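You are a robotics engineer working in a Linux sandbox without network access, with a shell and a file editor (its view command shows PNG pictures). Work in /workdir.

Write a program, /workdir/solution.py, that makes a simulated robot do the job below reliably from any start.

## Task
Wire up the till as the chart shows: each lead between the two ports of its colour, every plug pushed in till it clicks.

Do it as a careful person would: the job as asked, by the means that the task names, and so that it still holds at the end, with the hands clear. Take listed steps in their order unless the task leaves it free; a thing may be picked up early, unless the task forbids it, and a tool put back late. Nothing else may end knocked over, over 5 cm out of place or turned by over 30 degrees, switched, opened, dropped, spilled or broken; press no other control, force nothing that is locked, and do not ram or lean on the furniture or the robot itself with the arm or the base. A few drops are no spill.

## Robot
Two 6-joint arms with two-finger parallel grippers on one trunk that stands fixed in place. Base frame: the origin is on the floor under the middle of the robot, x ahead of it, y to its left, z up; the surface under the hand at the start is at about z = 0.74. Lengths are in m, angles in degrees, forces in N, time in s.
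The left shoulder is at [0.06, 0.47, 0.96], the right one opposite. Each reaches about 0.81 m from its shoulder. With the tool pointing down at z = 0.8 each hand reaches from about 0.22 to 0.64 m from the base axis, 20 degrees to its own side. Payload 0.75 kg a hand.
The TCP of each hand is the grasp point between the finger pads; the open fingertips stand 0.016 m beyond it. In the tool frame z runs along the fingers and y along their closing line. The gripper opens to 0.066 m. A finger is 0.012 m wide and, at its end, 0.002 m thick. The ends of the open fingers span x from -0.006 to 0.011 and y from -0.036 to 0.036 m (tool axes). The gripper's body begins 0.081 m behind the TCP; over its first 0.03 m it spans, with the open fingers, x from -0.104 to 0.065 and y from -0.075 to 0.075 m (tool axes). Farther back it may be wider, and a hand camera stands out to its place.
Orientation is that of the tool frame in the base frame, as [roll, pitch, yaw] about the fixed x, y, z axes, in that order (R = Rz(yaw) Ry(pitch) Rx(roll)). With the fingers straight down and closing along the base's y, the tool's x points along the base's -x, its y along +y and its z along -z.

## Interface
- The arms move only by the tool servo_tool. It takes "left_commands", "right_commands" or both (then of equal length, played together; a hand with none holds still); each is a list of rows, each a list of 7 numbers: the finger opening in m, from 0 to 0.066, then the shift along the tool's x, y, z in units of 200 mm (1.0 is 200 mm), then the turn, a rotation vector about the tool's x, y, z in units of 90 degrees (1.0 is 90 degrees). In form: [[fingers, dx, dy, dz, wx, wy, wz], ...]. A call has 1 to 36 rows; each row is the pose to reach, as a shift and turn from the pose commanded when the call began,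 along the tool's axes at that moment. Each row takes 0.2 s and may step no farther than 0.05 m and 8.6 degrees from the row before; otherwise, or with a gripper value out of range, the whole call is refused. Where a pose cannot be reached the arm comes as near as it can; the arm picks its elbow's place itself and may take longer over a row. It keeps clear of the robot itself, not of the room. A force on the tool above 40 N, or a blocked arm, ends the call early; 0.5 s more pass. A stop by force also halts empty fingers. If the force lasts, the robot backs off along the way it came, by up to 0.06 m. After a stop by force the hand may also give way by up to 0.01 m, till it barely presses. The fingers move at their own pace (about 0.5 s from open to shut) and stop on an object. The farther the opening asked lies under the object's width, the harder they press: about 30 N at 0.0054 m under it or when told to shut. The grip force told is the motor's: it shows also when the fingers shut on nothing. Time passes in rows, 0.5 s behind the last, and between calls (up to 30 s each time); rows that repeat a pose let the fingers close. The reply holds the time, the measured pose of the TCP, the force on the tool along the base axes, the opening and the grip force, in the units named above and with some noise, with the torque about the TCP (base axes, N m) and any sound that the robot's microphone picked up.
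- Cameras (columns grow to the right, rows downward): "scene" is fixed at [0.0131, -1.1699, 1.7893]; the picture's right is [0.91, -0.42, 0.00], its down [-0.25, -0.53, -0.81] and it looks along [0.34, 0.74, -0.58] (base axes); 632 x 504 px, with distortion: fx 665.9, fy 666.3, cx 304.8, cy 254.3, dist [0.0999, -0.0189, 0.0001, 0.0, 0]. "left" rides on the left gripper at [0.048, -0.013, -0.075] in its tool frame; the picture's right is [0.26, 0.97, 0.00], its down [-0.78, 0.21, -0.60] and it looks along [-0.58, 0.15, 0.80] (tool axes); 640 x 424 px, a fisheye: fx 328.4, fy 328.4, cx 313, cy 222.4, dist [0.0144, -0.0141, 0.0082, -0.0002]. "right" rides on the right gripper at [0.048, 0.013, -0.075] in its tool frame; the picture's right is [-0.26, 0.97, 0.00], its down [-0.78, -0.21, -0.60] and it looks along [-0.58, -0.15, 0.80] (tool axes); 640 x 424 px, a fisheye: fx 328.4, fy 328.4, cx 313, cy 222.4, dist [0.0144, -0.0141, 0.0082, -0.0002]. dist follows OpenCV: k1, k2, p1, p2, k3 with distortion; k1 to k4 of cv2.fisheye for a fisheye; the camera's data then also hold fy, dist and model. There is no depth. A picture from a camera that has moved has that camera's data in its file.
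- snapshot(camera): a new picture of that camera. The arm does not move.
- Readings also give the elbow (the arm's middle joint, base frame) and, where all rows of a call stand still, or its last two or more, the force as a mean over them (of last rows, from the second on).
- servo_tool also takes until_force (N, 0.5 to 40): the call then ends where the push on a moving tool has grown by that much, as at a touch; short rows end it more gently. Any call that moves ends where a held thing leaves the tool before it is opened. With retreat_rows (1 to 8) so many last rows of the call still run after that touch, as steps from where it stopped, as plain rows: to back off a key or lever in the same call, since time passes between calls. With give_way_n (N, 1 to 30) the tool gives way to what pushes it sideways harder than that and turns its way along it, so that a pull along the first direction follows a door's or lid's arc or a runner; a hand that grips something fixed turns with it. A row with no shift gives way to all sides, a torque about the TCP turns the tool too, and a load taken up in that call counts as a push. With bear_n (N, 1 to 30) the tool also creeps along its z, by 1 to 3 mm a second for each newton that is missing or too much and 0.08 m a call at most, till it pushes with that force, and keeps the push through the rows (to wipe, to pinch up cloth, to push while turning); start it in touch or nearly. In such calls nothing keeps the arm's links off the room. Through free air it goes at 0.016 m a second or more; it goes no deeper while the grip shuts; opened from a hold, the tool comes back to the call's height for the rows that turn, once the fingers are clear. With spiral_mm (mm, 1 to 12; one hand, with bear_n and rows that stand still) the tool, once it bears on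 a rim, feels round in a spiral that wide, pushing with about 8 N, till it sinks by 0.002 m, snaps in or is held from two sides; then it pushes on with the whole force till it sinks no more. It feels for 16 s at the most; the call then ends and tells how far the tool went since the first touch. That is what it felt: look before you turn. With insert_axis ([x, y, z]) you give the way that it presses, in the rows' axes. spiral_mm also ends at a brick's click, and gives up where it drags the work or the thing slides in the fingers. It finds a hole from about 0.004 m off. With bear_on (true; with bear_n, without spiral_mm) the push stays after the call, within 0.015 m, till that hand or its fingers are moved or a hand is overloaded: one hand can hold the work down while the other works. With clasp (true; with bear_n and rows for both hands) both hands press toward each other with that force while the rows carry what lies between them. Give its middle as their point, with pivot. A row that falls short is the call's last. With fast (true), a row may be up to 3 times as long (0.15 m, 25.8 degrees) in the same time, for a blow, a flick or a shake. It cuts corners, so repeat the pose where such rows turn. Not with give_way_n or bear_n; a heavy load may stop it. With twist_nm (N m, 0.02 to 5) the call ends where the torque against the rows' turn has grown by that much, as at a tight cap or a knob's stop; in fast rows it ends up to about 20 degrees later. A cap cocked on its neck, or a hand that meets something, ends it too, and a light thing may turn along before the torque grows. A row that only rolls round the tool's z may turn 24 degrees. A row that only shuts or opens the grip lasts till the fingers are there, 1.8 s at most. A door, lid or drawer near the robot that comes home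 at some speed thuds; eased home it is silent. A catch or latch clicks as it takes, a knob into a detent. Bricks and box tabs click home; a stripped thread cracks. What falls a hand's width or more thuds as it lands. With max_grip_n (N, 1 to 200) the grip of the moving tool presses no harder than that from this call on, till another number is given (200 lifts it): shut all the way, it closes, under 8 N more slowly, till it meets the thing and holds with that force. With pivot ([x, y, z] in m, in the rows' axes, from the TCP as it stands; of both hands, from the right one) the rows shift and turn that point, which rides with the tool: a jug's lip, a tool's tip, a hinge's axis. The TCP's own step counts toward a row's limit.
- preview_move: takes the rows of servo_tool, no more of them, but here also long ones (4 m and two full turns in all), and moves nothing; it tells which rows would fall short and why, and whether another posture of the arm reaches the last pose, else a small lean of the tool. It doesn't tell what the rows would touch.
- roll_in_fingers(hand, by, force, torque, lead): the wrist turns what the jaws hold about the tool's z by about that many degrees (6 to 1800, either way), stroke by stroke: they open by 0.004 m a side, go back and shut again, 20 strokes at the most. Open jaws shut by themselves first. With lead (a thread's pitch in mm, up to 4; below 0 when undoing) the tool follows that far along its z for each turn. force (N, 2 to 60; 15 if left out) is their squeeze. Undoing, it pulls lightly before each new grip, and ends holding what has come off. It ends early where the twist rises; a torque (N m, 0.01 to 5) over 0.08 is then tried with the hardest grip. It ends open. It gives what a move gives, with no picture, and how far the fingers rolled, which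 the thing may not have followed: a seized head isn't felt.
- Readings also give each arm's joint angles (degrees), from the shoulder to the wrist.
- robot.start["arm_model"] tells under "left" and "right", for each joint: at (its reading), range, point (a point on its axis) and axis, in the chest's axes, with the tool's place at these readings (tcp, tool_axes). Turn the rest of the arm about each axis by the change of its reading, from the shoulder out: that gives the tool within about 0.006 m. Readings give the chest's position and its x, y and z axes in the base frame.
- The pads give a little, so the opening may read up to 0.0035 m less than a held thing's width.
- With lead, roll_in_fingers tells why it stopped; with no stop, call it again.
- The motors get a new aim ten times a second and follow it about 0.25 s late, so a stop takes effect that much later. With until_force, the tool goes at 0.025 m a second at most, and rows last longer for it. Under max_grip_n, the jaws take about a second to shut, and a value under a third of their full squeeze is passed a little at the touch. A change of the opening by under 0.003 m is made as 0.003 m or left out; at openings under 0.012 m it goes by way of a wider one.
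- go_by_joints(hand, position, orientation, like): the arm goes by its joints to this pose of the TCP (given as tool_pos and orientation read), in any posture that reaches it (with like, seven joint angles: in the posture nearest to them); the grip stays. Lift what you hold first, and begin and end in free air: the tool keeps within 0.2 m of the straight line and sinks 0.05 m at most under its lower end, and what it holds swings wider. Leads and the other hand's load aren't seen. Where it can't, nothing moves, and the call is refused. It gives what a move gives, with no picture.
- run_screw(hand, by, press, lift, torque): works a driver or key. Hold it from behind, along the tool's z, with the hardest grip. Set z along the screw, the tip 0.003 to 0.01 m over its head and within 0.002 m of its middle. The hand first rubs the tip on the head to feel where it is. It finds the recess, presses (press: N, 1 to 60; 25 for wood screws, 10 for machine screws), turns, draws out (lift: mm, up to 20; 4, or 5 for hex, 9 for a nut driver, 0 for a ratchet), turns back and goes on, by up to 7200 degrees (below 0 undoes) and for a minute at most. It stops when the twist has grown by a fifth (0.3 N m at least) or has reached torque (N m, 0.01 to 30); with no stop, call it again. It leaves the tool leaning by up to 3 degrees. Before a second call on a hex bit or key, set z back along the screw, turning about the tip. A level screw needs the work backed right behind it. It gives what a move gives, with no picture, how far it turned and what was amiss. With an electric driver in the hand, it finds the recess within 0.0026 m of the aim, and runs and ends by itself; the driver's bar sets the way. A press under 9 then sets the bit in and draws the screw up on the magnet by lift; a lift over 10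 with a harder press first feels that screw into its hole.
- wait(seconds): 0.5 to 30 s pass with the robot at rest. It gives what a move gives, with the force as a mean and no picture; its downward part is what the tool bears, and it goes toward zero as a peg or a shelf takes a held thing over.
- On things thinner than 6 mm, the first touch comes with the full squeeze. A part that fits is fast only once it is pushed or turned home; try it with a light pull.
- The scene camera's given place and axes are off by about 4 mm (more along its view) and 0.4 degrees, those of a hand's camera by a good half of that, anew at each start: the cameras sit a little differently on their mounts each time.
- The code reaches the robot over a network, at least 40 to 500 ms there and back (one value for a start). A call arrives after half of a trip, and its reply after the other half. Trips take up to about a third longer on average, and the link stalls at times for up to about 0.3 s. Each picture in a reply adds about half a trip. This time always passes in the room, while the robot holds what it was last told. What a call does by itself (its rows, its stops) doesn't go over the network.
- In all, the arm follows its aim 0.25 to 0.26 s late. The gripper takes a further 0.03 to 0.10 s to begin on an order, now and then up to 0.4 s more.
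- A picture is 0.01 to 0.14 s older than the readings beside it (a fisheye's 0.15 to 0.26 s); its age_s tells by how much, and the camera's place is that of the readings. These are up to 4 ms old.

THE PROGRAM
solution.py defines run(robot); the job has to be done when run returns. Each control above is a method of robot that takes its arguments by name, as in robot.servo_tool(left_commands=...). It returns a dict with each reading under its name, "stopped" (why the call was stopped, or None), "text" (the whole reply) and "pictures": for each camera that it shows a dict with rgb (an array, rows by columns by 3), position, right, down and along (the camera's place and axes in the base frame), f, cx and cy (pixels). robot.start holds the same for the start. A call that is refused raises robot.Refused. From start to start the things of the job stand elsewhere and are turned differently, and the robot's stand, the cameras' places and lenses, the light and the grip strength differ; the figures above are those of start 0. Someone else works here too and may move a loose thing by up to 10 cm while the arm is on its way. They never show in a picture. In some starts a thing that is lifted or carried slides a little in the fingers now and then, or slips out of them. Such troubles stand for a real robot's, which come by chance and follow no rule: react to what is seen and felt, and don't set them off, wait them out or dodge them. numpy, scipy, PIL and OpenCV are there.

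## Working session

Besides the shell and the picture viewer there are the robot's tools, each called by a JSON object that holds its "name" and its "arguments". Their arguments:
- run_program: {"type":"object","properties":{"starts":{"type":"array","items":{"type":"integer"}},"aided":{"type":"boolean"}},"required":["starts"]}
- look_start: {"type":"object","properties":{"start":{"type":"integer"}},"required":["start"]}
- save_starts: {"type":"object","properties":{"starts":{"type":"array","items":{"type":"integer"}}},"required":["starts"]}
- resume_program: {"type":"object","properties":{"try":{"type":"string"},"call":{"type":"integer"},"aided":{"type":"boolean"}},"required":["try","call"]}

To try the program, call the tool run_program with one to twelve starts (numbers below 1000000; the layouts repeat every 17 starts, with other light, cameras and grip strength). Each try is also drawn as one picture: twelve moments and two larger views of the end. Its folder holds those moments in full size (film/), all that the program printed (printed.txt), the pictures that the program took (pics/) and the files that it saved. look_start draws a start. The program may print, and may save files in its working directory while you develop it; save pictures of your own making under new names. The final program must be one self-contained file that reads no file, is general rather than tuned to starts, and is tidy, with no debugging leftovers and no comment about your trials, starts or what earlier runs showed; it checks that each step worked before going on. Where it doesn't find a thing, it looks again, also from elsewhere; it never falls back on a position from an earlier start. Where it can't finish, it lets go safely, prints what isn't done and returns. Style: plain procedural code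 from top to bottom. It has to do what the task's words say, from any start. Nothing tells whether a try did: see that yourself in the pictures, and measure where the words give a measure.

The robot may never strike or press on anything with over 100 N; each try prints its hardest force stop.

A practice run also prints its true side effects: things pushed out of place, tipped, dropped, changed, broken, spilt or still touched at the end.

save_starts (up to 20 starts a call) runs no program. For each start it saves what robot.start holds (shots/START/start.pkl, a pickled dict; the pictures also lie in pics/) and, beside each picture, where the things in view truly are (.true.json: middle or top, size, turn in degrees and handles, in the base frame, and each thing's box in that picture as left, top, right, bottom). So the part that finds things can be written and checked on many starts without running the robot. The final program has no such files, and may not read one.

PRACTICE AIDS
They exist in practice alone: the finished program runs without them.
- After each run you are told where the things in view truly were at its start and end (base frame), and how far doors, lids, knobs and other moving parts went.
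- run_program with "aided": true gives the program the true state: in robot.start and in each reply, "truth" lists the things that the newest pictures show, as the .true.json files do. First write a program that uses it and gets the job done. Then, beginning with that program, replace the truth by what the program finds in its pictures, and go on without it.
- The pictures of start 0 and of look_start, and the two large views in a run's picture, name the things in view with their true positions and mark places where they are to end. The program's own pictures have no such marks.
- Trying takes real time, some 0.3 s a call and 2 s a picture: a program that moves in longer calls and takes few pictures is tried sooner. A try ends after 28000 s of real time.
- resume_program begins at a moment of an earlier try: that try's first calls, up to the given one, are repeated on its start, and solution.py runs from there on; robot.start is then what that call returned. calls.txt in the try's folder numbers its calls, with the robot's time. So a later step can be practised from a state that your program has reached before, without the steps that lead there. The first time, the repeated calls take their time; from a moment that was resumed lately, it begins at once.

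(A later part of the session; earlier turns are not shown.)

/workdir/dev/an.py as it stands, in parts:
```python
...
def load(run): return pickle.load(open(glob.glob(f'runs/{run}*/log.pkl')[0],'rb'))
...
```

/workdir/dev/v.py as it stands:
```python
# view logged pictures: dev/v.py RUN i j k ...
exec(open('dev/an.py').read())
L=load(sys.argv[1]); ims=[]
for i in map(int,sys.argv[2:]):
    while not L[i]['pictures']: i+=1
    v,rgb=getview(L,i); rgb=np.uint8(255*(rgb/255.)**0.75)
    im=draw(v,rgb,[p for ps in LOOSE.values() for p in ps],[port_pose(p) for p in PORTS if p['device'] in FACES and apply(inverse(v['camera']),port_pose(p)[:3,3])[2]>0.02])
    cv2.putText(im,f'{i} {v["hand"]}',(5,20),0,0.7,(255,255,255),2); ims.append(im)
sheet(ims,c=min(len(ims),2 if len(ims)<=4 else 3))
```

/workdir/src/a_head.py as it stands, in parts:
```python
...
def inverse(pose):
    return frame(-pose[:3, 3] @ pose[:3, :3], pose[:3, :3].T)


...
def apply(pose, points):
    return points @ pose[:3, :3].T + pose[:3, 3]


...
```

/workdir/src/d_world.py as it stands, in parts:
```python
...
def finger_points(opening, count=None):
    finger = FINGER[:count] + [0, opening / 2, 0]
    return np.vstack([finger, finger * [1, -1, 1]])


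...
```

```bash
cd /workdir && ls runs | tail -30; for s in 0 1 6 8 3 7; do echo == $s; grep -h -A1 "PRESS" runs/033_start$s*/printed.txt | grep -v '^--' | cut -c1-420 | head -24; done
```

```text
021_start0
022_start0
023_start0
024_start0
025_start1
025_start3
025_start6
026_start0
027_start0
028_start0
029_start0
030_start0
031_start0
032_start0
033_start0
033_start1
033_start3
033_start6
033_start7
033_start8
034_start3
035_start3
036_start3
037_start3
038_start3
039_start3
040_start3
041_start3
042_start3
043_start3
== 0
[61]    PRESS cash drawer yellow left 2.3(-2/4) 2.4(-2/4) ~6.3(-9/-7) ~8.2(-3/1) ~10.3(-8/2) ~11.8(-3/-0) ~13.6(-3/3) ~16.0(-6/2) ~17.9(-3/4) [17.9 -0.   1.8] [ 4.  1. -3.] 15 => True
          TRUE depth 12.0 y -0.7 z 0.785 plug yaw 0.0 tilt 91 dev [0.638, 0.382] -1.0
[125]    PRESS printer yellow left 4.9(-1/4) 5.3(-1/4) 5.6(-1/6) ~8.9(-8/-3) ~10.3(-2/2) ~11.4(-2/5) ~12.4(-3/5) ~15.3(-5/-2) ~17.3(-2/3) [17.3  0.9  0.5] [ 3.  3. -1.] 13 => True
          TRUE depth 11.5 y -1.0 z 0.785 plug yaw 1.0 tilt 91 dev [0.582, 0.152] 0.0
[171]    PRESS till green right 1.8(2/3) 1.8(-0/5) ~4.3(-3/-1) ~5.0(2/5) ~5.5(1/1) ~6.1(-0/2) ~6.5(0/3) ~7.7(0/-1) ~8.8(2/0) ~10.0(-3/7) ~11.3(-1/2) [11.3  0.3 -0.9] [ 2. -8. -1.] 12 => True
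          TRUE depth 8.5 y -1.0 z 0.784 plug yaw 1.0 tilt 93 dev [0.619, -0.083] 0.0
[210]    PRESS scale green right -1.2(4/4) -1.1(2/5) ~1.8(2/2) ~3.3(4/5) ~4.6(3/4) ~6.8(2/1) ~9.2(3/5) ~10.7(4/5) [10.7  0.2  0.1] [ 5. -3. -3.] 14 => True
          TRUE depth 7.9 y 1.0 z 0.784 plug yaw -26.0 tilt 94 dev [0.572, -0.368] -25.0
[271]    PRESS printer red left 3.3(-3/4) 3.8(-2/3) 4.1(-0/2) ~6.7(-4/2) ~7.9(-2/5) ~8.9(-4/4) ~9.8(-4/3) ~11.5(-3/1) ~12.4(-5/5) ~13.4(-4/1) ~14.5(-4/2) [14.5  0.6 -1.3] [ 2.  3. -1.] 13 => True
          TRUE depth 9.0 y -1.0 z 0.785 plug yaw 0.0 tilt 90 dev [0.582, 0.152] 0.0
[312]    PRESS till blue right 1.9(1/-4) 2.2(2/3) ~4.4(1/-7) ~5.5(-2/3) ~6.3(-2/5) ~6.8(7/-9) ~7.5(4/2) ~8.4(7/2) ~9.2(3/-4) ~9.9(8/-5) [ 9.9 -0.7 -0.3] [ -5. -14.  -1.] 7 => True
          TRUE depth 7.5 y -1.0 z 0.785 plug yaw 1.0 tilt 91 dev [0.619, -0.083] 0.0
[385]    PRESS till red right 3.2(1/-2) 3.4(4/5) ~5.2(-8/-2) ~8.0(-7/-9) ~8.8(-6/-1) ~9.4(-8/-0) ~10.3(-6/-6) ~11.8(-7/-6) ~12.3(-3/-0) [12.3 -0.2 -0. ] [-0. -5. -1.] 13 => True
          TRUE depth 9.0 y -1.0 z 0.785 plug yaw 1.0 tilt 90 dev [0.619, -0.083] 0.0
[444]    PRESS printer blue left 1.2(-6/3) 1.5(-4/3) 1.7(-1/3) ~4.1(-11/2) ~5.3(-8/-0) ~6.5(-5/-1) ~7.7(-10/-0) ~8.9(-8/0) ~9.5(-5/0) ~10.7(-10/-2) [10.7 -1.8 -0.1] [-2. 11. -3.] 9 => True
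          TRUE depth 8.6 y 0.8 z 0.785 plug yaw -1.0 tilt 90 dev [0.583, 0.151] 1.0
== 1
[60]    PRESS till green right 1.4(2/3) 2.0(-0/-1) 2.2(2/5) ~4.1(-4/-3) ~5.1(-4/-2) ~6.3(-5/-2) ~7.4(-3/-6) ~8.1(-1/-3) ~8.7(-1/-0) [ 8.7 -0.3 -1.3] [-0. -3. -2.] 12 => True
          TRUE depth 8.0 y 0.0 z 0.786 plug yaw 3.0 tilt 89 dev [0.602, -0.231] 2.0
[105]    PRESS scale green right 1.3(-1/1) 1.5(-2/-1) ~3.0(-4/3) ~4.1(-2/-7) ~4.5(-1/2) ~5.0(-2/5) ~5.6(-2/3) ~6.0(-1/3) ~6.9(-0/3) ~7.4(-1/6) ~8.1(-1/4) ~8.5(3/2) ~9.4(2/-1) [ 9.4  0.2 -0.6] [-1. -1. -2.] 10 => True
          TRUE depth 7.5 y -1.0 z 0.786 plug yaw 1.0 tilt 88 dev [0.59, -0.486] -1.0
[150]    PRESS cash drawer yellow left 2.7(1/2) 2.9(3/3) 4.0(2/0) 4.1(4/3) ~6.9(-3/0) ~8.5(-3/5) ~10.0(-4/5) ~11.7(-5/2) ~13.2(-1/4) ~14.8(0/5) ~16.2(-2/6) ~17.8(-1/6) [17.8  1.2 -0.3] [ 6.  0. -3.] 18 => True
          TRUE depth 11.5 y 0.4 z 0.784 plug yaw 5.0 tilt 92 dev [0.594, 0.224] 5.0
[192]    PRESS printer yellow left 2.4(5/2) 2.8(4/-4) ~7.1(-6/-3) ~8.7(-1/2) ~9.9(2/-4) ~11.2(2/-6) ~12.8(-0/1) ~15.0(-3/3) ~16.3(4/-1) ~17.7(0/-3) [17.7  0.4  0.1] [-3. 10. -5.] 12 => True
          TRUE depth 12.5 y 0.0 z 0.784 plug yaw 0.0 tilt 92 dev [0.581, -0.01] 0.0
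[232]    PRESS till blue right 1.8(0/8) 1.9(1/8) ~3.8(-5/4) ~4.8(-1/2) ~6.1(-2/2) ~7.3(-3/3) [ 7.3  0.4 -0.1] [ 3. -4. -0.] 14 => True
          TRUE depth 7.9 y 0.1 z 0.785 plug yaw 2.0 tilt 89 dev [0.602, -0.231] 2.0
[290]    PRESS printer blue right 0.6(-1/-0) 0.7(-1/3) ~2.8(-6/-0) ~3.9(-4/-3) ~4.4(-5/-5) ~4.8(-2/1) ~5.1(-2/8) ~8.6(-3/1) ~10.7(1/7) ~12.7(-2/-1) [12.7 -1.4 -0.3] [ -1. -11.  -3.] 11 => True
          TRUE depth 8.6 y 0.8 z 0.785 plug yaw 0.0 tilt 90 dev [0.584, -0.01] 1.0
[353]    PRESS printer red right 1.9(-10/5) 2.2(-7/5) 3.0(-16/6) 3.2(-14/8) ~5.7(-10/-2) ~7.5(-7/-5) ~8.8(-6/-3) [ 8.8  0.5 -0.5] [ -3. -14.  -2.] 10 => True
          TRUE depth 10.0 y -0.2 z 0.785 plug yaw 1.0 tilt 91 dev [0.584, -0.01] 1.0
[390]    PRESS till red right 2.1(0/-6) 2.3(4/-5) 2.6(7/3) ~4.7(1/-4) ~6.1(0/-3) ~7.6(-0/-0) ~8.7(1/1) [ 8.7 -0.1  0.1] [ 1. -2. -1.] 14 => True
          TRUE depth 8.9 y -0.9 z 0.785 plug yaw 3.0 tilt 90 dev [0.602, -0.231] 2.0
== 6
[61]    PRESS cash drawer yellow left 2.7(-2/5) 3.2(-1/4) ~6.7(-11/-1) ~8.1(-8/3) ~9.2(-7/7) ~10.9(-7/-0) ~12.5(-9/2) ~14.6(-7/2) ~15.9(-5/7) [15.9  0.9  0. ] [ 7. -2. -2.] 21 => True
          TRUE depth 12.2 y -1.2 z 0.784 plug yaw 10.0 tilt 92 dev [0.69, 0.348] 10.0
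[104]    PRESS till blue right 1.1(2/-2) 1.2(6/-3) 1.5(-2/3) ~3.5(-18/-3) ~4.6(-15/-1) ~4.8(-14/-10) ~5.3(-12/-1) ~5.8(-12/-9) ~7.8(-19/-4) ~8.0(-19/10) ~9.6(-13/-10) ~10.4(-18/8) ~11.5(-11/1) [11.5 -0.  -0.2] [ 1. -7.  1.] 15 => True
          TRUE depth 8.3 y -0.0 z 0.785 plug yaw 0.0 tilt 90 dev [0.645, -0.144] -1.0
[147]    PRESS printer yellow left 3.1(3/-3) 3.7(2/3) 3.9(4/3) ~6.6(1/-4) ~8.9(-2/3) ~10.4(-3/6) ~12.1(1/1) ~13.8(6/-5) ~15.8(3/1) [15.8  0.5  1.7] [ 1.  3. -4.] 15 => True
          TRUE depth 11.8 y -0.4 z 0.785 plug yaw -3.0 tilt 91 dev [0.619, 0.083] -3.0
[187]    PRESS till green right 1.3(3/2) 1.3(1/5) ~4.5(-7/-7) ~5.3(-2/2) ~6.0(-3/-1) ~6.3(-2/1) ~8.2(-1/-6) ~9.6(-2/-0) [ 9.6 -0.1 -1.7] [-0. -5.  0.] 11 => True
          TRUE depth 7.7 y -1.0 z 0.785 plug yaw 0.0 tilt 90 dev [0.645, -0.144] -1.0
[228]    PRESS scale green right -0.4(3/1) -0.2(1/2) ~2.1(-4/-4) ~3.2(-2/-2) ~3.6(1/1) ~4.1(2/-0) ~4.4(1/0) ~5.3(1/-0) ~6.3(2/-1) ~6.8(3/1) ~7.8(2/6) [ 7.8  0.5 -0.6] [ 6. -3.  0.] 16 => True
          TRUE depth 9.3 y 1.1 z 0.785 plug yaw -4.0 tilt 90 dev [0.635, -0.412] -4.0
[271]    PRESS printer red left 2.2(-15/5) 2.6(-13/6) 3.1(-12/9) ~5.2(-20/2) ~6.4(-24/-0) ~7.7(-15/-11) ~8.5(-20/-2) ~9.7(-16/0) [ 9.7 -0.1  0.3] [ 0.  6. -5.] 16 => True
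          TRUE depth 8.9 y -0.6 z 0.785 plug yaw -2.0 tilt 90 dev [0.62, 0.083] -3.0
[324]    PRESS till red right 2.8(-0/2) 3.1(-1/1) ~6.1(-6/-4) ~7.6(-5/-0) ~9.8(-6/-7) [ 9.8  0.1 -0.3] [ -7. -10.  -0.] 5 => True
          TRUE depth 9.0 y -1.0 z 0.785 plug yaw 1.0 tilt 89 dev [0.645, -0.144] -1.0
[390]    PRESS printer blue left 1.9(-16/4) 2.1(-14/4) 2.3(-24/6) ~4.3(-22/0) ~6.3(-32/-14) ~7.3(-38/-3) ~8.4(-35/-1) ~9.3(-29/-1) ~9.8(-30/-4) ~10.9(-31/-9) ~11.7(-23/5) ~13.8(-34/1) ~15.5(-32/-9) ~17.8(-24/-3) ~19.6(-27/5) [19.6 -3.1  3. ] [ 5.  4. -2.] 21 => True
          TRUE depth 7.3 y 1.1 z 0.784 plug yaw -5.0 tilt 93 dev [0.622, 0.082] -1.0
== 8
[76]    PRESS scale green right 1.7(1/1) 1.7(4/3) 1.8(5/5) ~3.4(-3/-0) ~4.3(-1/0) ~4.7(-1/1) ~5.2(-3/2) ~6.0(-2/2) ~6.6(0/3) ~7.2(1/4) ~7.6(-0/1) ~8.5(-1/2) ~9.4(-4/2) ~10.6(-1/2) ~10.9(-0/6) ~11.9(-2/0) ~12.8(-1/2) ~13.4(-2/1) ~14.0(-3/0) ~14.8(-1/4) ~15.7(-3/2) ~16.2(-2/2) ~17.1(-3/2) ~17.6(-2/1) ~18.1(-2/2) [18.1  5.2 -2.8] [ 2. -8.  8.] 11 => False
          TRUE depth 4.4 y -3.0 z 0.776 plug yaw -6.0 tilt 114 dev [0.599, -0.408] -11.0
[122]    PRESS scale green right 0.7(-2/-4) 0.8(4/1) 1.0(3/5) ~3.4(-1/-1) ~4.9(2/-0) ~6.4(1/-0) ~7.7(-0/2) [ 7.7  0.4 -0.7] [ 2. -3.  0.] 10 => True
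          TRUE depth 9.1 y -1.0 z 0.785 plug yaw -11.0 tilt 91 dev [0.599, -0.408] -11.0
[171]    PRESS cash drawer yellow left 3.6(2/1) 3.9(1/5) ~6.7(-2/-0) ~8.7(0/1) ~9.8(1/1) ~10.8(1/2) ~12.3(-2/1) ~13.6(-1/6) ~14.8(-1/2) ~15.8(1/1) ~16.9(-0/1) ~18.1(-1/5) ~18.9(-1/5) [18.9  0.5 -0.3] [ 5.  0. -2.] 15 => True
          TRUE depth 11.0 y -0.3 z 0.784 plug yaw 1.0 tilt 91 dev [0.656, 0.323] 1.0
[220]    PRESS printer yellow left 2.6(1/3) 3.2(-1/6) 3.7(-3/7) ~7.1(-7/-1) ~8.5(-3/4) ~9.5(-2/5) ~10.6(-2/5) ~11.5(-5/5) ~13.4(-4/7) ~15.6(-8/-4) ~17.2(-3/1) [17.2  0.6  0.7] [ 1.  6. -5.] 12 => True
          TRUE depth 12.1 y 1.5 z 0.784 plug yaw 3.0 tilt 92 dev [0.616, 0.09] 3.0
[265]    PRESS till green right 1.2(-1/1) 1.4(1/-0) 1.5(3/3) ~3.3(-6/1) ~4.1(-3/4) ~4.5(-3/1) ~5.2(-2/2) ~5.5(-1/3) ~6.4(-2/5) ~7.2(-1/3) ~8.6(-1/2) [ 8.6  0.1 -0.7] [ 2. -6.  0.] 10 => True
          TRUE depth 8.0 y 0.8 z 0.785 plug yaw -3.0 tilt 91 dev [0.579, -0.139] -3.0
[311]    PRESS printer red left 2.5(-0/1) 2.8(2/0) ~4.6(-1/-4) ~5.8(0/2) ~6.4(-1/2) ~6.9(1/2) ~7.4(-2/6) ~8.1(-3/-2) ~9.1(1/1) ~9.9(-2/-1) ~10.6(2/1) [10.6  0.  -0.4] [1. 4. 0.] 12 => True
          TRUE depth 9.9 y 0.5 z 0.785 plug yaw 3.0 tilt 90 dev [0.616, 0.09] 3.0
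[353]    PRESS till blue right 1.2(-10/3) 1.1(-7/3) 1.5(-13/6) ~3.6(-13/-3) ~4.5(-13/5) ~4.9(-13/2) ~5.2(-10/3) ~7.2(-11/-1) ~8.6(-10/1) [ 8.6  0.2 -0.4] [  1. -14.  -3.] 10 => True
          TRUE depth 9.6 y 1.1 z 0.785 plug yaw -3.0 tilt 89 dev [0.579, -0.139] -3.0
[413]    PRESS till red right 2.1(-8/3) 2.1(-6/4) 2.4(-6/1) ~4.8(-12/0) ~5.7(-8/2) ~6.2(-8/2) ~6.8(-7/1) ~8.5(-8/0) ~9.9(-8/5) [ 9.9  0.2 -0.1] [ 5. -2. -0.] 14 => True
          TRUE depth 8.8 y 0.9 z 0.785 plug yaw -3.0 tilt 89 dev [0.579, -0.139] -3.0
[478]    PRESS printer blue left 2.0(-20/5) 2.1(-16/6) ~4.6(-18/1) ~5.4(-16/8) ~6.2(-14/1) ~6.4(-16/-2) ~7.1(-21/-1) ~7.7(-17/-0) ~8.2(-19/-6) ~9.2(-17/5) ~10.2(-12/-1) ~11.4(-18/2) ~12.4(-17/2) ~13.5(-23/8) [13.5 -1.2 -1.5] [8. 1. 2.] 23 => True
          TRUE depth 7.7 y -0.5 z 0.784 plug yaw 1.0 tilt 93 dev [0.618, 0.09] 3.0
== 3
[61]    PRESS cash drawer yellow left 3.2(1/2) 4.1(1/-2) 4.5(3/3) ~8.6(-3/-4) ~10.8(0/0) ~12.6(0/3) ~15.2(-2/0) [15.2  0.2  0.5] [ 0.  3. -1.] 12 => True
          TRUE depth 12.4 y -0.6 z 0.785 plug yaw 3.0 tilt 91 dev [0.6, 0.324] 2.0
[131]    PRESS printer yellow left 3.8(0/2) 4.2(0/-1) ~7.2(-2/-3) ~8.7(1/2) ~10.0(-2/5) ~10.8(2/1) ~11.7(-3/5) ~13.2(-1/-0) ~15.0(-4/-3) ~16.5(1/-2) ~18.1(1/1) ~19.7(2/3) ~21.2(3/3) [21.2  1.2  0.5] [ 3.  2. -3.] 15 => True
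          TRUE depth 12.5 y 0.0 z 0.784 plug yaw 0.0 tilt 92 dev [0.562, 0.085] 0.0
[175]    PRESS scale green right -0.0(-1/-4) 0.3(-2/4) ~2.2(-5/1) ~3.2(-4/-2) ~3.8(-3/4) ~4.9(-5/1) ~6.2(-2/-2) ~7.4(-4/0) ~8.9(-3/3) [8.9 0.6 0.2] [ 3. -3. -2.] 13 => True
          TRUE depth 8.5 y -0.0 z 0.784 plug yaw -2.0 tilt 93 dev [0.622, -0.393] -2.0
[229]    PRESS till green right 1.7(2/2) 1.7(2/2) ~3.9(-6/-2) ~4.6(-3/4) ~5.0(-2/3) ~5.8(-5/3) ~6.2(-2/3) ~6.2(2/7) ~7.2(-3/6) ~8.5(-1/4) ~10.4(-3/3) [10.4  0.2 -1.1] [ 3. -5.  0.] 12 => True
          TRUE depth 8.0 y 0.0 z 0.785 plug yaw 2.0 tilt 91 dev [0.599, -0.146] 2.0
[272]    PRESS printer red left 3.1(-3/3) 3.6(-3/1) 4.6(-2/0) 4.8(0/-0) ~6.6(-7/-2) ~9.0(-8/2) ~11.4(-10/-1) [11.4  0.3 -1. ] [-1.  5.  1.] 12 => True
          TRUE depth 10.0 y 0.0 z 0.785 plug yaw 0.0 tilt 90 dev [0.562, 0.085] 0.0
[312]    PRESS till red right 3.7(1/2) 4.3(1/3) 4.5(3/3) ~6.9(-5/-6) ~8.6(-0/-2) ~9.7(0/-2) ~10.9(-3/-2) [10.9 -0.2 -0. ] [-2. -6.  1.] 8 => True
          TRUE depth 8.9 y 0.1 z 0.786 plug yaw 3.0 tilt 88 dev [0.599, -0.146] 2.0
[379]    PRESS till blue right 2.3(-3/5) 2.3(-1/1) ~4.0(-3/-1) ~5.0(-1/2) ~5.5(-0/2) ~6.1(0/1) ~6.5(2/-0) ~6.8(3/6) ~7.2(6/-1) ~8.2(5/8) ~9.0(4/4) ~9.9(5/4) [ 9.9 -0.3 -1.5] [ 4. -7.  3.] 13 => True
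          TRUE depth 7.9 y 0.1 z 0.785 plug yaw 3.0 tilt 90 dev [0.599, -0.146] 2.0
[451]    PRESS printer blue left 1.9(0/-0) 2.0(-2/3) ~4.0(-19/-5) ~5.3(-13/3) ~5.6(-9/3) ~6.4(-7/-4) ~6.4(-10/3) ~7.7(-9/-0) ~7.9(-8/0) ~8.8(-13/3) ~10.4(-23/-0) ~10.7(-14/2) ~11.2(-13/3) ~19.8(-17/-4) [19.8  1.9 -0. ] [-4. 14.  2.] 7 => False
          TRUE depth 4.8 y 1.8 z 0.785 plug yaw -1.0 tilt 89 dev [0.574, 0.089] 2.0
[488]    PRESS printer blue left 1.8(1/2) 1.9(3/-2) ~4.2(-5/0) ~5.2(1/3) ~6.5(-8/2) ~7.3(-4/-9) ~7.9(-2/-1) ~8.5(-5/-7) ~8.7(-2/-3) ~9.6(-1/-5) ~10.2(-4/-2) ~10.4(-4/-3) ~11.8(-4/3) ~12.5(-1/2) ~13.3(-5/4) ~14.7(-6/4) ~15.2(-4/1) ~17.5(-5/2) ~19.7(3/-1) [19.7 -1.9 -0.4] [-1. 11.  1.] 10 => False
          TRUE depth 4.9 y 1.2 z 0.785 plug yaw -5.0 tilt 90 dev [0.568, 0.088] -3.0
[524]    PRESS printer blue left 1.3(1/1) 1.9(-2/3) 2.1(0/3) ~4.0(-13/-3) ~6.0(-12/-5) ~6.7(-15/0) ~7.2(-16/0) ~8.9(-18/-7) ~9.4(-12/-3) ~11.2(-14/-5) ~11.7(-14/-2) ~12.9(-21/1) ~13.1(-17/-1) ~14.1(-17/-3) ~15.2(-17/-4) ~16.7(-17/-6) ~18.7(-17/3) [18.7 -4.3  0.5] [3. 5. 3.] 15 => False
          TRUE depth 3.9 y 2.2 z 0.786 plug yaw -9.0 tilt 87 dev [0.566, 0.088] -6.0
[558]    PRESS printer blue left 2.2(-1/5) 2.6(-5/4) ~5.4(-7/-5) ~6.5(-7/-1) ~8.0(-5/-2) ~8.9(-3/0) ~9.1(-5/4) ~10.8(-10/-3) ~11.2(-4/-6) ~13.3(-3/-1) ~14.3(-5/6) ~15.7(-2/2) ~17.1(-6/8) ~19.0(-7/-1) [19.  -4.4 -1.6] [-1.  8.  1.] 11 => False
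          TRUE depth 4.2 y 1.2 z 0.785 plug yaw -11.0 tilt 91 dev [0.567, 0.089] -8.0
[615]    PRESS printer blue left 2.6(1/3) 3.0(-3/6) ~5.0(-10/-7) ~5.4(-2/2) ~6.7(-6/-5) ~8.5(-9/-7) ~8.9(-4/1) ~9.9(-5/1) ~10.5(-4/3) ~11.5(-5/0) ~11.5(-2/3) ~13.5(-4/-2) ~15.1(-4/4) ~16.3(-2/5) ~18.3(-7/-2) ~20.0(-8/-2) [20.  -3.1  1.1] [-2. 10. -1.] 10 => False
          TRUE depth 4.3 y 1.1 z 0.786 plug yaw -13.0 tilt 87 dev [0.568, 0.088] -10.0
== 7
[80]    PRESS cash drawer yellow left 2.6(0/2) 3.3(-1/5) 4.6(-4/4) 4.8(0/5) ~7.6(-5/1) ~9.6(-5/2) ~11.3(-4/5) ~13.5(-6/6) ~15.4(-6/6) [15.4  0.5  0.5] [ 6.  0. -3.] 17 => True
          TRUE depth 13.4 y -1.6 z 0.784 plug yaw 2.0 tilt 92 dev [0.631, 0.317] 2.0
[124]    PRESS printer yellow left 2.6(-0/4) 3.6(1/5) 3.9(2/6) ~7.5(-9/3) ~8.8(-2/6) ~10.2(-5/4) ~11.4(-5/4) ~13.1(-5/4) ~15.0(-4/1) ~17.0(-4/6) [17.   0.4  1.3] [ 6.  0. -4.] 16 => True
          TRUE depth 11.5 y -1.0 z 0.784 plug yaw 0.0 tilt 91 dev [0.555, 0.078] 0.0
[165]    PRESS till green right 2.9(0/5) 3.1(-1/7) ~5.6(-11/2) ~6.2(-7/3) ~8.3(-10/-1) ~9.8(-8/2) [ 9.8 -0.1 -1.2] [ 2. -3. -3.] 13 => True
          TRUE depth 7.7 y 1.0 z 0.785 plug yaw 3.0 tilt 89 dev [0.592, -0.145] 3.0
[233]    PRESS scale green right 1.0(-2/3) 2.2(-4/1) 2.4(0/5) ~4.0(-8/1) ~5.5(-12/-0) ~6.7(-10/-2) ~8.7(-12/-1) ~10.8(-11/0) ~13.3(-11/-1) ~15.5(-8/3) ~18.3(-7/1) ~20.6(-6/4) [20.6 -0.   1.7] [ 4.  1. -3.] 15 => False
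          TRUE depth 7.4 y 0.9 z 0.783 plug yaw -3.0 tilt 95 dev [0.585, -0.413] -3.0
[277]    PRESS printer red left 3.1(-1/3) 3.8(-3/-3) 4.0(-1/2) ~5.8(-9/-3) ~6.5(-10/3) ~7.5(-12/-1) ~7.8(-12/5) ~8.6(-12/-4) ~9.4(-10/5) ~10.8(-10/2) [10.8  0.  -0.3] [ 2.  5. -1.] 13 => True
          TRUE depth 8.0 y 1.0 z 0.786 plug yaw -3.0 tilt 88 dev [0.555, 0.077] 0.0
[317]    PRESS till blue right 1.9(1/4) 2.6(3/-5) 2.9(5/-1) ~5.0(-2/-1) ~5.7(0/-1) ~6.1(2/-1) ~7.5(2/-1) ~8.7(1/-2) [ 8.7 -0.1 -0.1] [ -2. -11.  -1.] 9 => True
          TRUE depth 8.0 y 0.2 z 0.786 plug yaw 4.0 tilt 88 dev [0.592, -0.145] 3.0
[377]    PRESS till red right 2.5(3/2) 3.5(-3/0) 4.0(-4/4) ~6.2(-7/-3) ~7.8(-5/-1) ~9.5(-10/2) ~10.9(-8/-6) [10.9 -0.2 -0.4] [-6. -8. -3.] 8 => True
          TRUE depth 8.8 y 0.1 z 0.786 plug yaw 3.0 tilt 89 dev [0.592, -0.145] 3.0
```

```bash
cd /workdir && for r in 038 039 040 041 042 043; do echo "=== $r"; cat runs/${r}*/printed.txt | cut -c1-170 | grep -v '^ *\[' | awk '{ if ($1 ~ /^P[0-9]/) printf "%s %s %s | ", $1,$2,$3; else print "\n" $0 }' | cut -c1-250; done; cat dev/lib.py
```

```text
=== 038

VARIANT amp=3.8,push=[3,5,5,5,5,5,6,6,6,6,7,7,7,7,7,7],pat=[1,1,-1,-1]*8

start [1.8 0.5 0.2] dq [ 0.03 -0.8   0.73 -0.11 -0.39  0.14] F [-12.  16.   3.] 0.016
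P3 [3.6 0.4 | P5 [ 4.7 | P5 [ 6.2 | 
          TRUE depth 3.5 y 0.0 z 0.786 plug yaw 0.0 tilt 89 dev [0.563, 0.084] 0.0
P5 [ 6.8 | P5 [ 7.2 | P5 [ 7.3 | 
          TRUE depth 4.5 y 0.0 z 0.785 plug yaw 0.0 tilt 89 dev [0.563, 0.084] 0.0
P6 [ 7.7 | P6 [ 8.2 | P6 [ 8.6 | 
          TRUE depth 3.6 y 0.9 z 0.785 plug yaw 0.0 tilt 90 dev [0.564, 0.084] 1.0
P6 [ 9. | P7 [10.1 -3.4 | P7 [10.2 -3.5 | 
          TRUE depth 5.6 y -0.1 z 0.785 plug yaw -1.0 tilt 91 dev [0.564, 0.083] 1.0
P7 [10.3 -3.4 | P7 [10.9 -3.5 | P7 [11.1 -3.5 | 
          TRUE depth 5.6 y -0.1 z 0.784 plug yaw -1.0 tilt 91 dev [0.565, 0.083] 1.0
P7 [11.4 -3.8 | 
=== 039

VARIANT amp=3.95,push=[3,5,5,5,5,5,6,6,6,6,7,7,7,7,7,7],pat=[1,-1]*16

start [1.8 0.5 0.2] dq [ 0.03 -0.8   0.73 -0.11 -0.39  0.14] F [-12.  16.   3.] 0.016
P3 [ 3.7 | P5 [ 4.5 | P5 [ 5.6 | 
          TRUE depth 2.5 y 0.0 z 0.786 plug yaw 0.0 tilt 89 dev [0.563, 0.084] 0.0
P5 [ 6. | P5 [ 6.3 | P5 [ 6.4 | 
          TRUE depth 4.5 y 0.0 z 0.785 plug yaw 0.0 tilt 89 dev [0.563, 0.084] 0.0
P6 [ 6.9 | P6 [ 7.3 | P6 [ 7.8 | 
          TRUE depth 5.5 y -1.0 z 0.785 plug yaw 0.0 tilt 90 dev [0.563, 0.084] 0.0
P6 [ 8. | P7 [ 8.7 | P7 [ 9. | 
          TRUE depth 4.6 y 0.9 z 0.785 plug yaw 0.0 tilt 91 dev [0.564, 0.084] 1.0
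P7 [ 9.1 | P7 [ 9.6 | P7 [ 9.9 | 
          TRUE depth 4.6 y 0.9 z 0.784 plug yaw -1.0 tilt 91 dev [0.564, 0.083] 1.0
P7 [10.1 -2.7 | 
=== 040

VARIANT amp=4,kind='j6',push=[3,5,5,5,5,5,6,6,6,6,7,7,7,7,7,7],pat=[0.99,0.99,-0.99,-0.99]*8

start [1.8 0.5 0.2] dq [ 0.03 -0.8   0.73 -0.11 -0.39  0.14] F [-12.  16.   3.] 0.016
P3 [3.9 0.5 | P5 [5.1 0.1 | P5 [ 6.1 | 
          TRUE depth 3.5 y 0.0 z 0.785 plug yaw 0.0 tilt 89 dev [0.563, 0.084] 0.0
P5 [ 7.4 | P5 [ 7.8 | P5 [ 7.9 | 
          TRUE depth 5.5 y 0.0 z 0.784 plug yaw -1.0 tilt 91 dev [0.563, 0.084] 0.0
P6 [ 8.2 | P6 [ 8.8 | P6 [10. -1.1 | 
          TRUE depth 5.5 y 0.0 z 0.784 plug yaw -1.0 tilt 93 dev [0.564, 0.084] 0.0
P6 [10.9 -0.7 | P7 [12.7 -1.6 | P7 [13.4 -1.2 | 
          TRUE depth 6.6 y 1.9 z 0.784 plug yaw 0.0 tilt 93 dev [0.565, 0.084] 1.0
P7 [14.6 -0.5 | 
          TRUE depth 7.5 y 0.0 z 0.784 plug yaw -1.0 tilt 93 dev [0.565, 0.084] 0.0

CLICK
=== 041

VARIANT amp=10,kind='z',push=[3,5,5,5,5,5,6,6,6,7,7,7],pat=[1,1,1,-1,-1,-1]*5

start [1.8 0.5 0.2] dq [ 0.03 -0.8   0.73 -0.11 -0.39  0.14] F [-12.  16.   3.] 0.016
P3 [ 4.2 | P5 [ 5.5 | P5 [ 6.7 | 
          TRUE depth 3.5 y 0.0 z 0.782 plug yaw 0.0 tilt 96 dev [0.563, 0.084] 0.0
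P5 [ 7.8 | P5 [ 8.5 | P5 [ 8.2 | 
          TRUE depth 3.5 y 0.0 z 0.781 plug yaw -1.0 tilt 100 dev [0.564, 0.085] 0.0
P6 [ 8.7 | P6 [ 9.2 | P6 [10. 0.4 | 
          TRUE depth 3.5 y 0.0 z 0.781 plug yaw -1.0 tilt 100 dev [0.565, 0.085] 0.0
P7 [11.8 -0.4 | P7 [13.8 -1.3 | P7 [16.4 -1. | 
          TRUE depth 2.8 y 2.9 z 0.78 plug yaw -2.0 tilt 101 dev [0.57, 0.085] 2.0
=== 042

VARIANT amp=5.5,kind='j6',push=[3,5,5,5,5,5,6,6,6,6,7,7,7,7,7,7],pat=[0.4,1,-0.4,-1]*8

start [1.8 0.5 0.2] dq [ 0.03 -0.8   0.73 -0.11 -0.39  0.14] F [-12.  16.   3.] 0.016
P3 [ 4. | P5 [ 5.5 | P5 [ 6.7 | 
          TRUE depth 3.5 y 0.0 z 0.785 plug yaw 0.0 tilt 90 dev [0.563, 0.084] 0.0
P5 [ 7.1 | P5 [ 7.4 | P5 [ 7.6 | 
          TRUE depth 4.5 y 0.0 z 0.784 plug yaw 0.0 tilt 92 dev [0.563, 0.084] 0.0
P6 [ 8.1 | P6 [10. -0.8 | P6 [11. -0.6 | 
          TRUE depth 6.5 y 0.0 z 0.784 plug yaw -1.0 tilt 93 dev [0.564, 0.084] 0.0
P6 [12.7 -0.4 | P7 [14.7 -1. | 
          TRUE depth 7.5 y 0.0 z 0.784 plug yaw -1.0 tilt 93 dev [0.564, 0.084] 0.0

CLICK
=== 043

VARIANT amp=9,kind='y',push=[3,5,5,5,5,5,6,6,6,7,7,7],pat=[1,1,1,-1,-1,-1]*5

start [1.8 0.5 0.2] dq [ 0.03 -0.8   0.73 -0.11 -0.39  0.14] F [-12.  16.   3.] 0.016
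P3 [ 4.9 | P5 [ 8.4 | P5 [ 9.8 | 
          TRUE depth 2.8 y 1.9 z 0.78 plug yaw -3.0 tilt 101 dev [0.566, 0.083] 2.0
P5 [12.5 -3.3 | P5 [16. 2.5 | P5 [19.9 2.6 | 
          TRUE depth 0.1 y 15.8 z 0.78 plug yaw -1.0 tilt 105 dev [0.576, 0.081] 5.0
P6 [24.5 1.1 | 
import pickle, time, json, glob, sys
for _f in sorted(glob.glob('/workdir/src/[a-h]_*.py')): exec(compile(open(_f).read(),_f,'exec'))
np.set_printoptions(precision=4,suppress=True,linewidth=200)
def draw(view,rgb,plugs=(),ports=()):
    im=np.ascontiguousarray(rgb[:,:,::-1])
    for p in plugs:
        loc=inverse(view['camera'])@p['pose']
        for part in plug_points(p['colour']):
            cv2.polylines(im,[cv2.convexHull(np.int32(to_pixels(view['lens'],apply(loc,part))*8))],True,(255,255,0) if p.get('on_side') else (255,0,255),1,cv2.LINE_AA,3)
    for T in ports:
        P=np.array([[0,a*PLATE[0],b*PLATE[1]] for a,b in((1,1),(1,-1),(-1,-1),(-1,1))])
        cv2.polylines(im,[np.int32(to_pixels(view['lens'],apply(inverse(view['camera'])@T,P))*8)],True,(255,255,255),1,cv2.LINE_AA,3)
    return im
def sheet(ims,name='out/a.png',c=3):
    ims=list(ims)
    while len(ims)%c: ims.append(ims[0]*0)
    cv2.imwrite(name,np.vstack([np.hstack(ims[i:i+c]) for i in range(0,len(ims),c)]))
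```

```bash
cd /workdir && cat > dev/t45.py <<'EOF'
exec(open('dev/an.py').read())
import re
for s in (0,1,3,6,7,8):
    path=glob.glob(f'runs/033_start{s}')[0]
    txt=open(path+'/printed.txt').read()
    L=pickle.load(open(path+'/log.pkl','rb'))
    for m in re.finditer(r'\[(\d+)\]\s+PRESS (\w+(?: drawer)?) (\w+) (\w+) .*=> (\w+)',txt):
        i=int(m.group(1)); hand=m.group(4); load=L[i]['state']['ARM'][hand]['load']
        P=apply(inverse(load['pose']),finger_points(0,4)[:4])
        pitch=np.degrees(np.arctan2(load['pose'][2,0],-load['pose'][0,0]))
        print(s,i,m.group(2),m.group(3),hand,m.group(5),'load',(load['pose'][:3,3]*1000).round(1),'pitch %.0f'%pitch,'tips x',(P[[0,1],0]*1000).round(1),'z',(P[[0,1],2]*1000).round(1))
    del L
EOF
python dev/t45.py
```

```text
0 61 cash drawer yellow left True load [ 1.5  0.2 18.6] pitch 15 tips x [ 2.7 -6.9] z [3.4 0.8]
0 125 printer yellow left True load [-5.1  1.1 18.2] pitch 22 tips x [ -3.7 -13. ] z [ 1.  -2.7]
0 171 till green right True load [ 1.9  0.5 12. ] pitch 24 tips x [ 5.2 -4. ] z [-2.  -6.1]
0 210 scale green right True load [ 1.6  0.3 12.7] pitch 24 tips x [ 4.6 -4.5] z [-1.5 -5.7]
0 271 printer red left True load [-13.4   1.4  21.2] pitch 22 tips x [-12.5 -21.8] z [ 0.5 -3.3]
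0 312 till blue right True load [ 2.   0.4 12.5] pitch 28 tips x [ 5.1 -3.7] z [-1.2 -5.9]
0 385 till red right True load [-0.5  0.6 13.5] pitch 19 tips x [ 2.2 -7.2] z [-1.9 -5.2]
0 444 printer blue left True load [-0.2  0.9 13. ] pitch 24 tips x [ 2.9 -6.3] z [-2.1 -6.1]
1 60 till green right True load [ 1.6 -0.9 15.1] pitch 13 tips x [ 3.7 -6.1] z [-0.1 -2.3]
1 105 scale green right True load [-1.6 -0.8 11.3] pitch 13 tips x [ 1.5 -8.2] z [-4.4 -6.8]
1 150 cash drawer yellow left True load [-0.3  1.6 13.4] pitch 25 tips x [ 2.7 -6.4] z [-1.6 -5.8]
1 192 printer yellow left True load [-1.4  1.5 13.4] pitch 25 tips x [ 1.6 -7.5] z [-2.1 -6.3]
1 232 till blue right True load [ 0.4 -0.6 11.3] pitch 24 tips x [ 4.1 -5. ] z [-3.3 -7.4]
1 290 printer blue right True load [-1.4 -0.7 12.4] pitch 18 tips x [ 1.7 -7.8] z [-3.3 -6.4]
1 353 printer red right True load [-0.3 -0.5 11.6] pitch 26 tips x [ 3.4 -5.6] z [-3.2 -7.6]
1 390 till red right True load [-0.3 -0.5 11.1] pitch 9 tips x [ 2.4 -7.5] z [-4.6 -6.2]
3 61 cash drawer yellow left True load [ 0.1 -0.3 14.6] pitch 12 tips x [ 2.4 -7.4] z [-0.9 -3. ]
3 131 printer yellow left True load [ 0.1  0.  14.1] pitch 25 tips x [ 2.7 -6.4] z [-0.8 -5.1]
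3 175 scale green right True load [ 0.4  0.5 14. ] pitch 20 tips x [ 3.  -6.5] z [-1.1 -4.5]
3 229 till green right True load [-3.6  0.6 14.8] pitch 19 tips x [ -1.2 -10.6] z [-1.6 -4.8]
3 272 printer red left True load [ 1.9  0.  13.7] pitch 25 tips x [ 4.5 -4.6] z [-0.5 -4.7]
3 312 till red right True load [-2.1  0.5 13.6] pitch 13 tips x [ 0.4 -9.3] z [-2.4 -4.5]
3 379 till blue right True load [ 0.5  0.4 13.3] pitch 27 tips x [ 3.5 -5.4] z [-1.2 -5.8]
3 451 printer blue left False load [-2.6  0.2 15.5] pitch 23 tips x [-0.4 -9.6] z [-0.7 -4.7]
3 488 printer blue left False load [-2.4  0.2 15.5] pitch 23 tips x [-0.2 -9.4] z [-0.6 -4.5]
3 524 printer blue left False load [-2.1  0.3 15.8] pitch 21 tips x [-0.  -9.4] z [-0.2 -3.8]
3 558 printer blue left False load [-1.3  0.2 15.7] pitch 21 tips x [ 0.8 -8.6] z [ 0.  -3.6]
3 615 printer blue left False load [ 0.3  0.3 15. ] pitch 23 tips x [ 2.5 -6.7] z [-0.1 -3.9]
3 650 printer blue left False load [ 1.7  0.3 15.7] pitch 23 tips x [ 3.5 -5.7] z [ 1.2 -2.7]
3 687 printer blue left False load [ 2.1  0.4 16.2] pitch 22 tips x [ 3.7 -5.6] z [ 1.7 -2.1]
3 722 printer blue left False load [ 2.6  0.4 15.9] pitch 26 tips x [ 4.1 -4.9] z [ 1.9 -2.4]
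3 783 printer blue left False load [ 0.2  0.2 14.8] pitch 23 tips x [ 2.5 -6.7] z [-0.3 -4.2]
3 819 printer blue left False load [ 0.3  0.3 14.9] pitch 22 tips x [ 2.5 -6.7] z [-0.2 -3.9]
3 857 printer blue left False load [ 0.5  0.3 15.2] pitch 22 tips x [ 2.7 -6.6] z [ 0.2 -3.6]
3 893 printer blue left False load [ 1.   0.4 15.8] pitch 21 tips x [ 2.9 -6.4] z [ 0.9 -2.7]
3 955 printer blue left False load [ 1.7  0.2 14. ] pitch 23 tips x [ 4.2 -5. ] z [-0.3 -4.3]
3 989 printer blue left False load [ 1.7  0.3 14.5] pitch 22 tips x [ 4.  -5.2] z [-0.  -3.8]
3 1026 printer blue left False load [ 2.1  0.3 14.4] pitch 23 tips x [ 4.4 -4.8] z [ 0.1 -3.7]
3 1059 printer blue left False load [ 3.4  0.4 14.7] pitch 22 tips x [ 5.5 -3.8] z [ 0.8 -2.9]
3 1143 printer blue left False load [ 0.8  0.2 14.4] pitch 23 tips x [ 3.2 -6. ] z [-0.4 -4.3]
3 1180 printer blue left False load [ 0.9  0.2 14.8] pitch 22 tips x [ 3.1 -6.2] z [-0.1 -3.8]
3 1219 printer blue left False load [ 1.1  0.3 14.8] pitch 21 tips x [ 3.4 -6. ] z [ 0.  -3.5]
3 1256 printer blue left False load [ 1.9  0.3 15.1] pitch 21 tips x [ 3.9 -5.4] z [ 0.6 -3. ]
3 1320 printer blue left False load [ 0.8  0.2 14.6] pitch 23 tips x [ 3.2 -6. ] z [-0.2 -4.1]
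3 1356 printer blue left False load [ 0.9  0.3 14.9] pitch 23 tips x [ 3.1 -6.1] z [ 0.1 -3.8]
3 1393 printer blue left False load [ 1.2  0.2 14.7] pitch 23 tips x [ 3.4 -5.8] z [ 0.1 -3.8]
3 1429 printer blue left False load [ 2.4  0.4 15.7] pitch 22 tips x [ 4.2 -5. ] z [ 1.4 -2.4]
3 1486 printer blue left False load [-0.1  0.2 14.8] pitch 23 tips x [ 2.2 -7. ] z [-0.4 -4.3]
3 1521 printer blue left False load [ 0.2  0.3 15.4] pitch 24 tips x [ 2.2 -6.9] z [ 0.4 -3.7]
3 1558 printer blue left False load [ 0.4  0.3 15.8] pitch 23 tips x [ 2.3 -6.9] z [ 0.8 -3.2]
3 1596 printer blue left False load [ 1.3  0.5 16.6] pitch 23 tips x [ 2.8 -6.4] z [ 1.8 -2.1]
3 1653 printer blue left False load [ 0.8  0.3 14.7] pitch 23 tips x [ 3.1 -6.1] z [-0.1 -4. ]
3 1689 printer blue left False load [ 1.   0.3 15. ] pitch 23 tips x [ 3.1 -6.1] z [ 0.3 -3.6]
3 1729 printer blue left False load [ 1.1  0.3 15. ] pitch 20 tips x [ 3.3 -6.1] z [ 0.2 -3.3]
3 1769 printer blue left False load [ 3.   0.4 15.5] pitch 20 tips x [ 4.8 -4.6] z [ 1.3 -2.2]
3 1829 printer blue left False load [ 1.1  0.2 14.5] pitch 23 tips x [ 3.4 -5.8] z [-0.1 -4.1]
3 1865 printer blue left False load [ 1.3  0.2 14.5] pitch 23 tips x [ 3.6 -5.7] z [-0.1 -3.9]
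3 1906 printer blue left False load [ 1.7  0.3 15. ] pitch 23 tips x [ 3.8 -5.4] z [ 0.5 -3.4]
3 1945 printer blue left False load [ 2.9  0.3 15.2] pitch 21 tips x [ 4.9 -4.4] z [ 1.1 -2.6]
3 2001 printer blue left False load [ 1.   0.2 14.4] pitch 23 tips x [ 3.4 -5.8] z [-0.3 -4.2]
3 2038 printer blue left False load [ 1.1  0.2 14.5] pitch 21 tips x [ 3.4 -5.9] z [-0.3 -4. ]
3 2077 printer blue left False load [ 1.3  0.2 14.2] pitch 21 tips x [ 3.7 -5.6] z [-0.5 -4.1]
3 2109 printer blue left False load [ 1.9  0.3 14.4] pitch 20 tips x [ 4.2 -5.2] z [-0.2 -3.6]
3 2170 printer blue left False load [ 0.7  0.2 14.5] pitch 24 tips x [ 3.1 -6.1] z [-0.3 -4.3]
3 2206 printer blue left False load [ 0.7  0.3 15.2] pitch 22 tips x [ 2.8 -6.4] z [ 0.3 -3.5]
3 2240 printer blue left False load [ 2.3  0.3 15.5] pitch 23 tips x [ 4.2 -5. ] z [ 1.2 -2.7]
6 61 cash drawer yellow left True load [-0.6  0.7 15.8] pitch 21 tips x [ 1.4 -7.9] z [ 0.3 -3.3]
6 104 till blue right True load [-0.6  0.4 11.7] pitch 24 tips x [ 3.  -6.2] z [-3.4 -7.4]
6 147 printer yellow left True load [-0.4  0.5 13.6] pitch 24 tips x [ 2.4 -6.7] z [-1.6 -5.7]
6 187 till green right True load [-2.8  0.4 15.3] pitch 28 tips x [-0.4 -9.2] z [-1.  -5.7]
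6 228 scale green right True load [-0.   0.4 13.1] pitch 24 tips x [ 3.  -6.2] z [-1.8 -5.9]
6 271 printer red left True load [ 0.5  0.5 13.2] pitch 15 tips x [ 3.1 -6.5] z [-2.1 -4.7]
6 324 till red right True load [-0.6  0.4 12.9] pitch 23 tips x [ 2.5 -6.7] z [-2.3 -6.3]
6 390 printer blue left True load [-2.1  0.5 13.6] pitch 26 tips x [ 1. -8.] z [-2.2 -6.5]
7 80 cash drawer yellow left True load [ 2.2 -0.5 14.8] pitch 25 tips x [ 4.4 -4.7] z [ 0.7 -3.5]
7 124 printer yellow left True load [ 3.7 -0.4 14.9] pitch 24 tips x [ 5.6 -3.5] z [ 1.3 -2.8]
7 165 till green right True load [ 2.8  0.6 12.6] pitch 24 tips x [ 5.8 -3.4] z [-1.2 -5.2]
7 233 scale green right False load [-3.4  0.2 12.1] pitch 27 tips x [ 0.5 -8.4] z [-4.1 -8.6]
7 277 printer red left True load [ 2.1 -0.2 16.4] pitch 16 tips x [ 3.8 -5.8] z [ 1.5 -1.3]
7 317 till blue right True load [ 1.6  0.5 12.4] pitch 18 tips x [ 4.5 -5. ] z [-2.4 -5.4]
7 377 till red right True load [-1.8  0.6 11.7] pitch 7 tips x [ 0.7 -9.3] z [-4.2 -5.4]
8 76 scale green right False load [ 0.5 -0.7 22.5] pitch 20 tips x [ 0.2 -9.2] z [7.  3.7]
8 122 scale green right True load [-0.3 -0.4 12.6] pitch 19 tips x [ 2.7 -6.7] z [-2.6 -6. ]
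8 171 cash drawer yellow left True load [-0.2  1.2 16.2] pitch 30 tips x [ 1.5 -7.2] z [ 1.  -3.9]
8 220 printer yellow left True load [ 0.4  1.2 15.3] pitch 24 tips x [ 2.4 -6.7] z [ 0.3 -3.8]
8 265 till green right True load [ 0.8 -0.3 12.9] pitch 24 tips x [ 3.8 -5.3] z [-1.7 -5.7]
8 311 printer red left True load [ 0.9  1.1 14.8] pitch 25 tips x [ 3.1 -6. ] z [ 0.1 -4.1]
8 353 till blue right True load [ 1.1 -0.2 12.4] pitch 24 tips x [ 4.3 -4.9] z [-2.  -6.1]
8 413 till red right True load [-0.7 -0.4 14. ] pitch 23 tips x [ 2.  -7.2] z [-1.3 -5.2]
8 478 printer blue left True load [-1.7  1.4 16.4] pitch 23 tips x [ 0.1 -9.1] z [ 0.5 -3.3]
```

```bash
cd /workdir && python dev/v.py 033_start7 385 387 389 391
```

```text
(no output)
```

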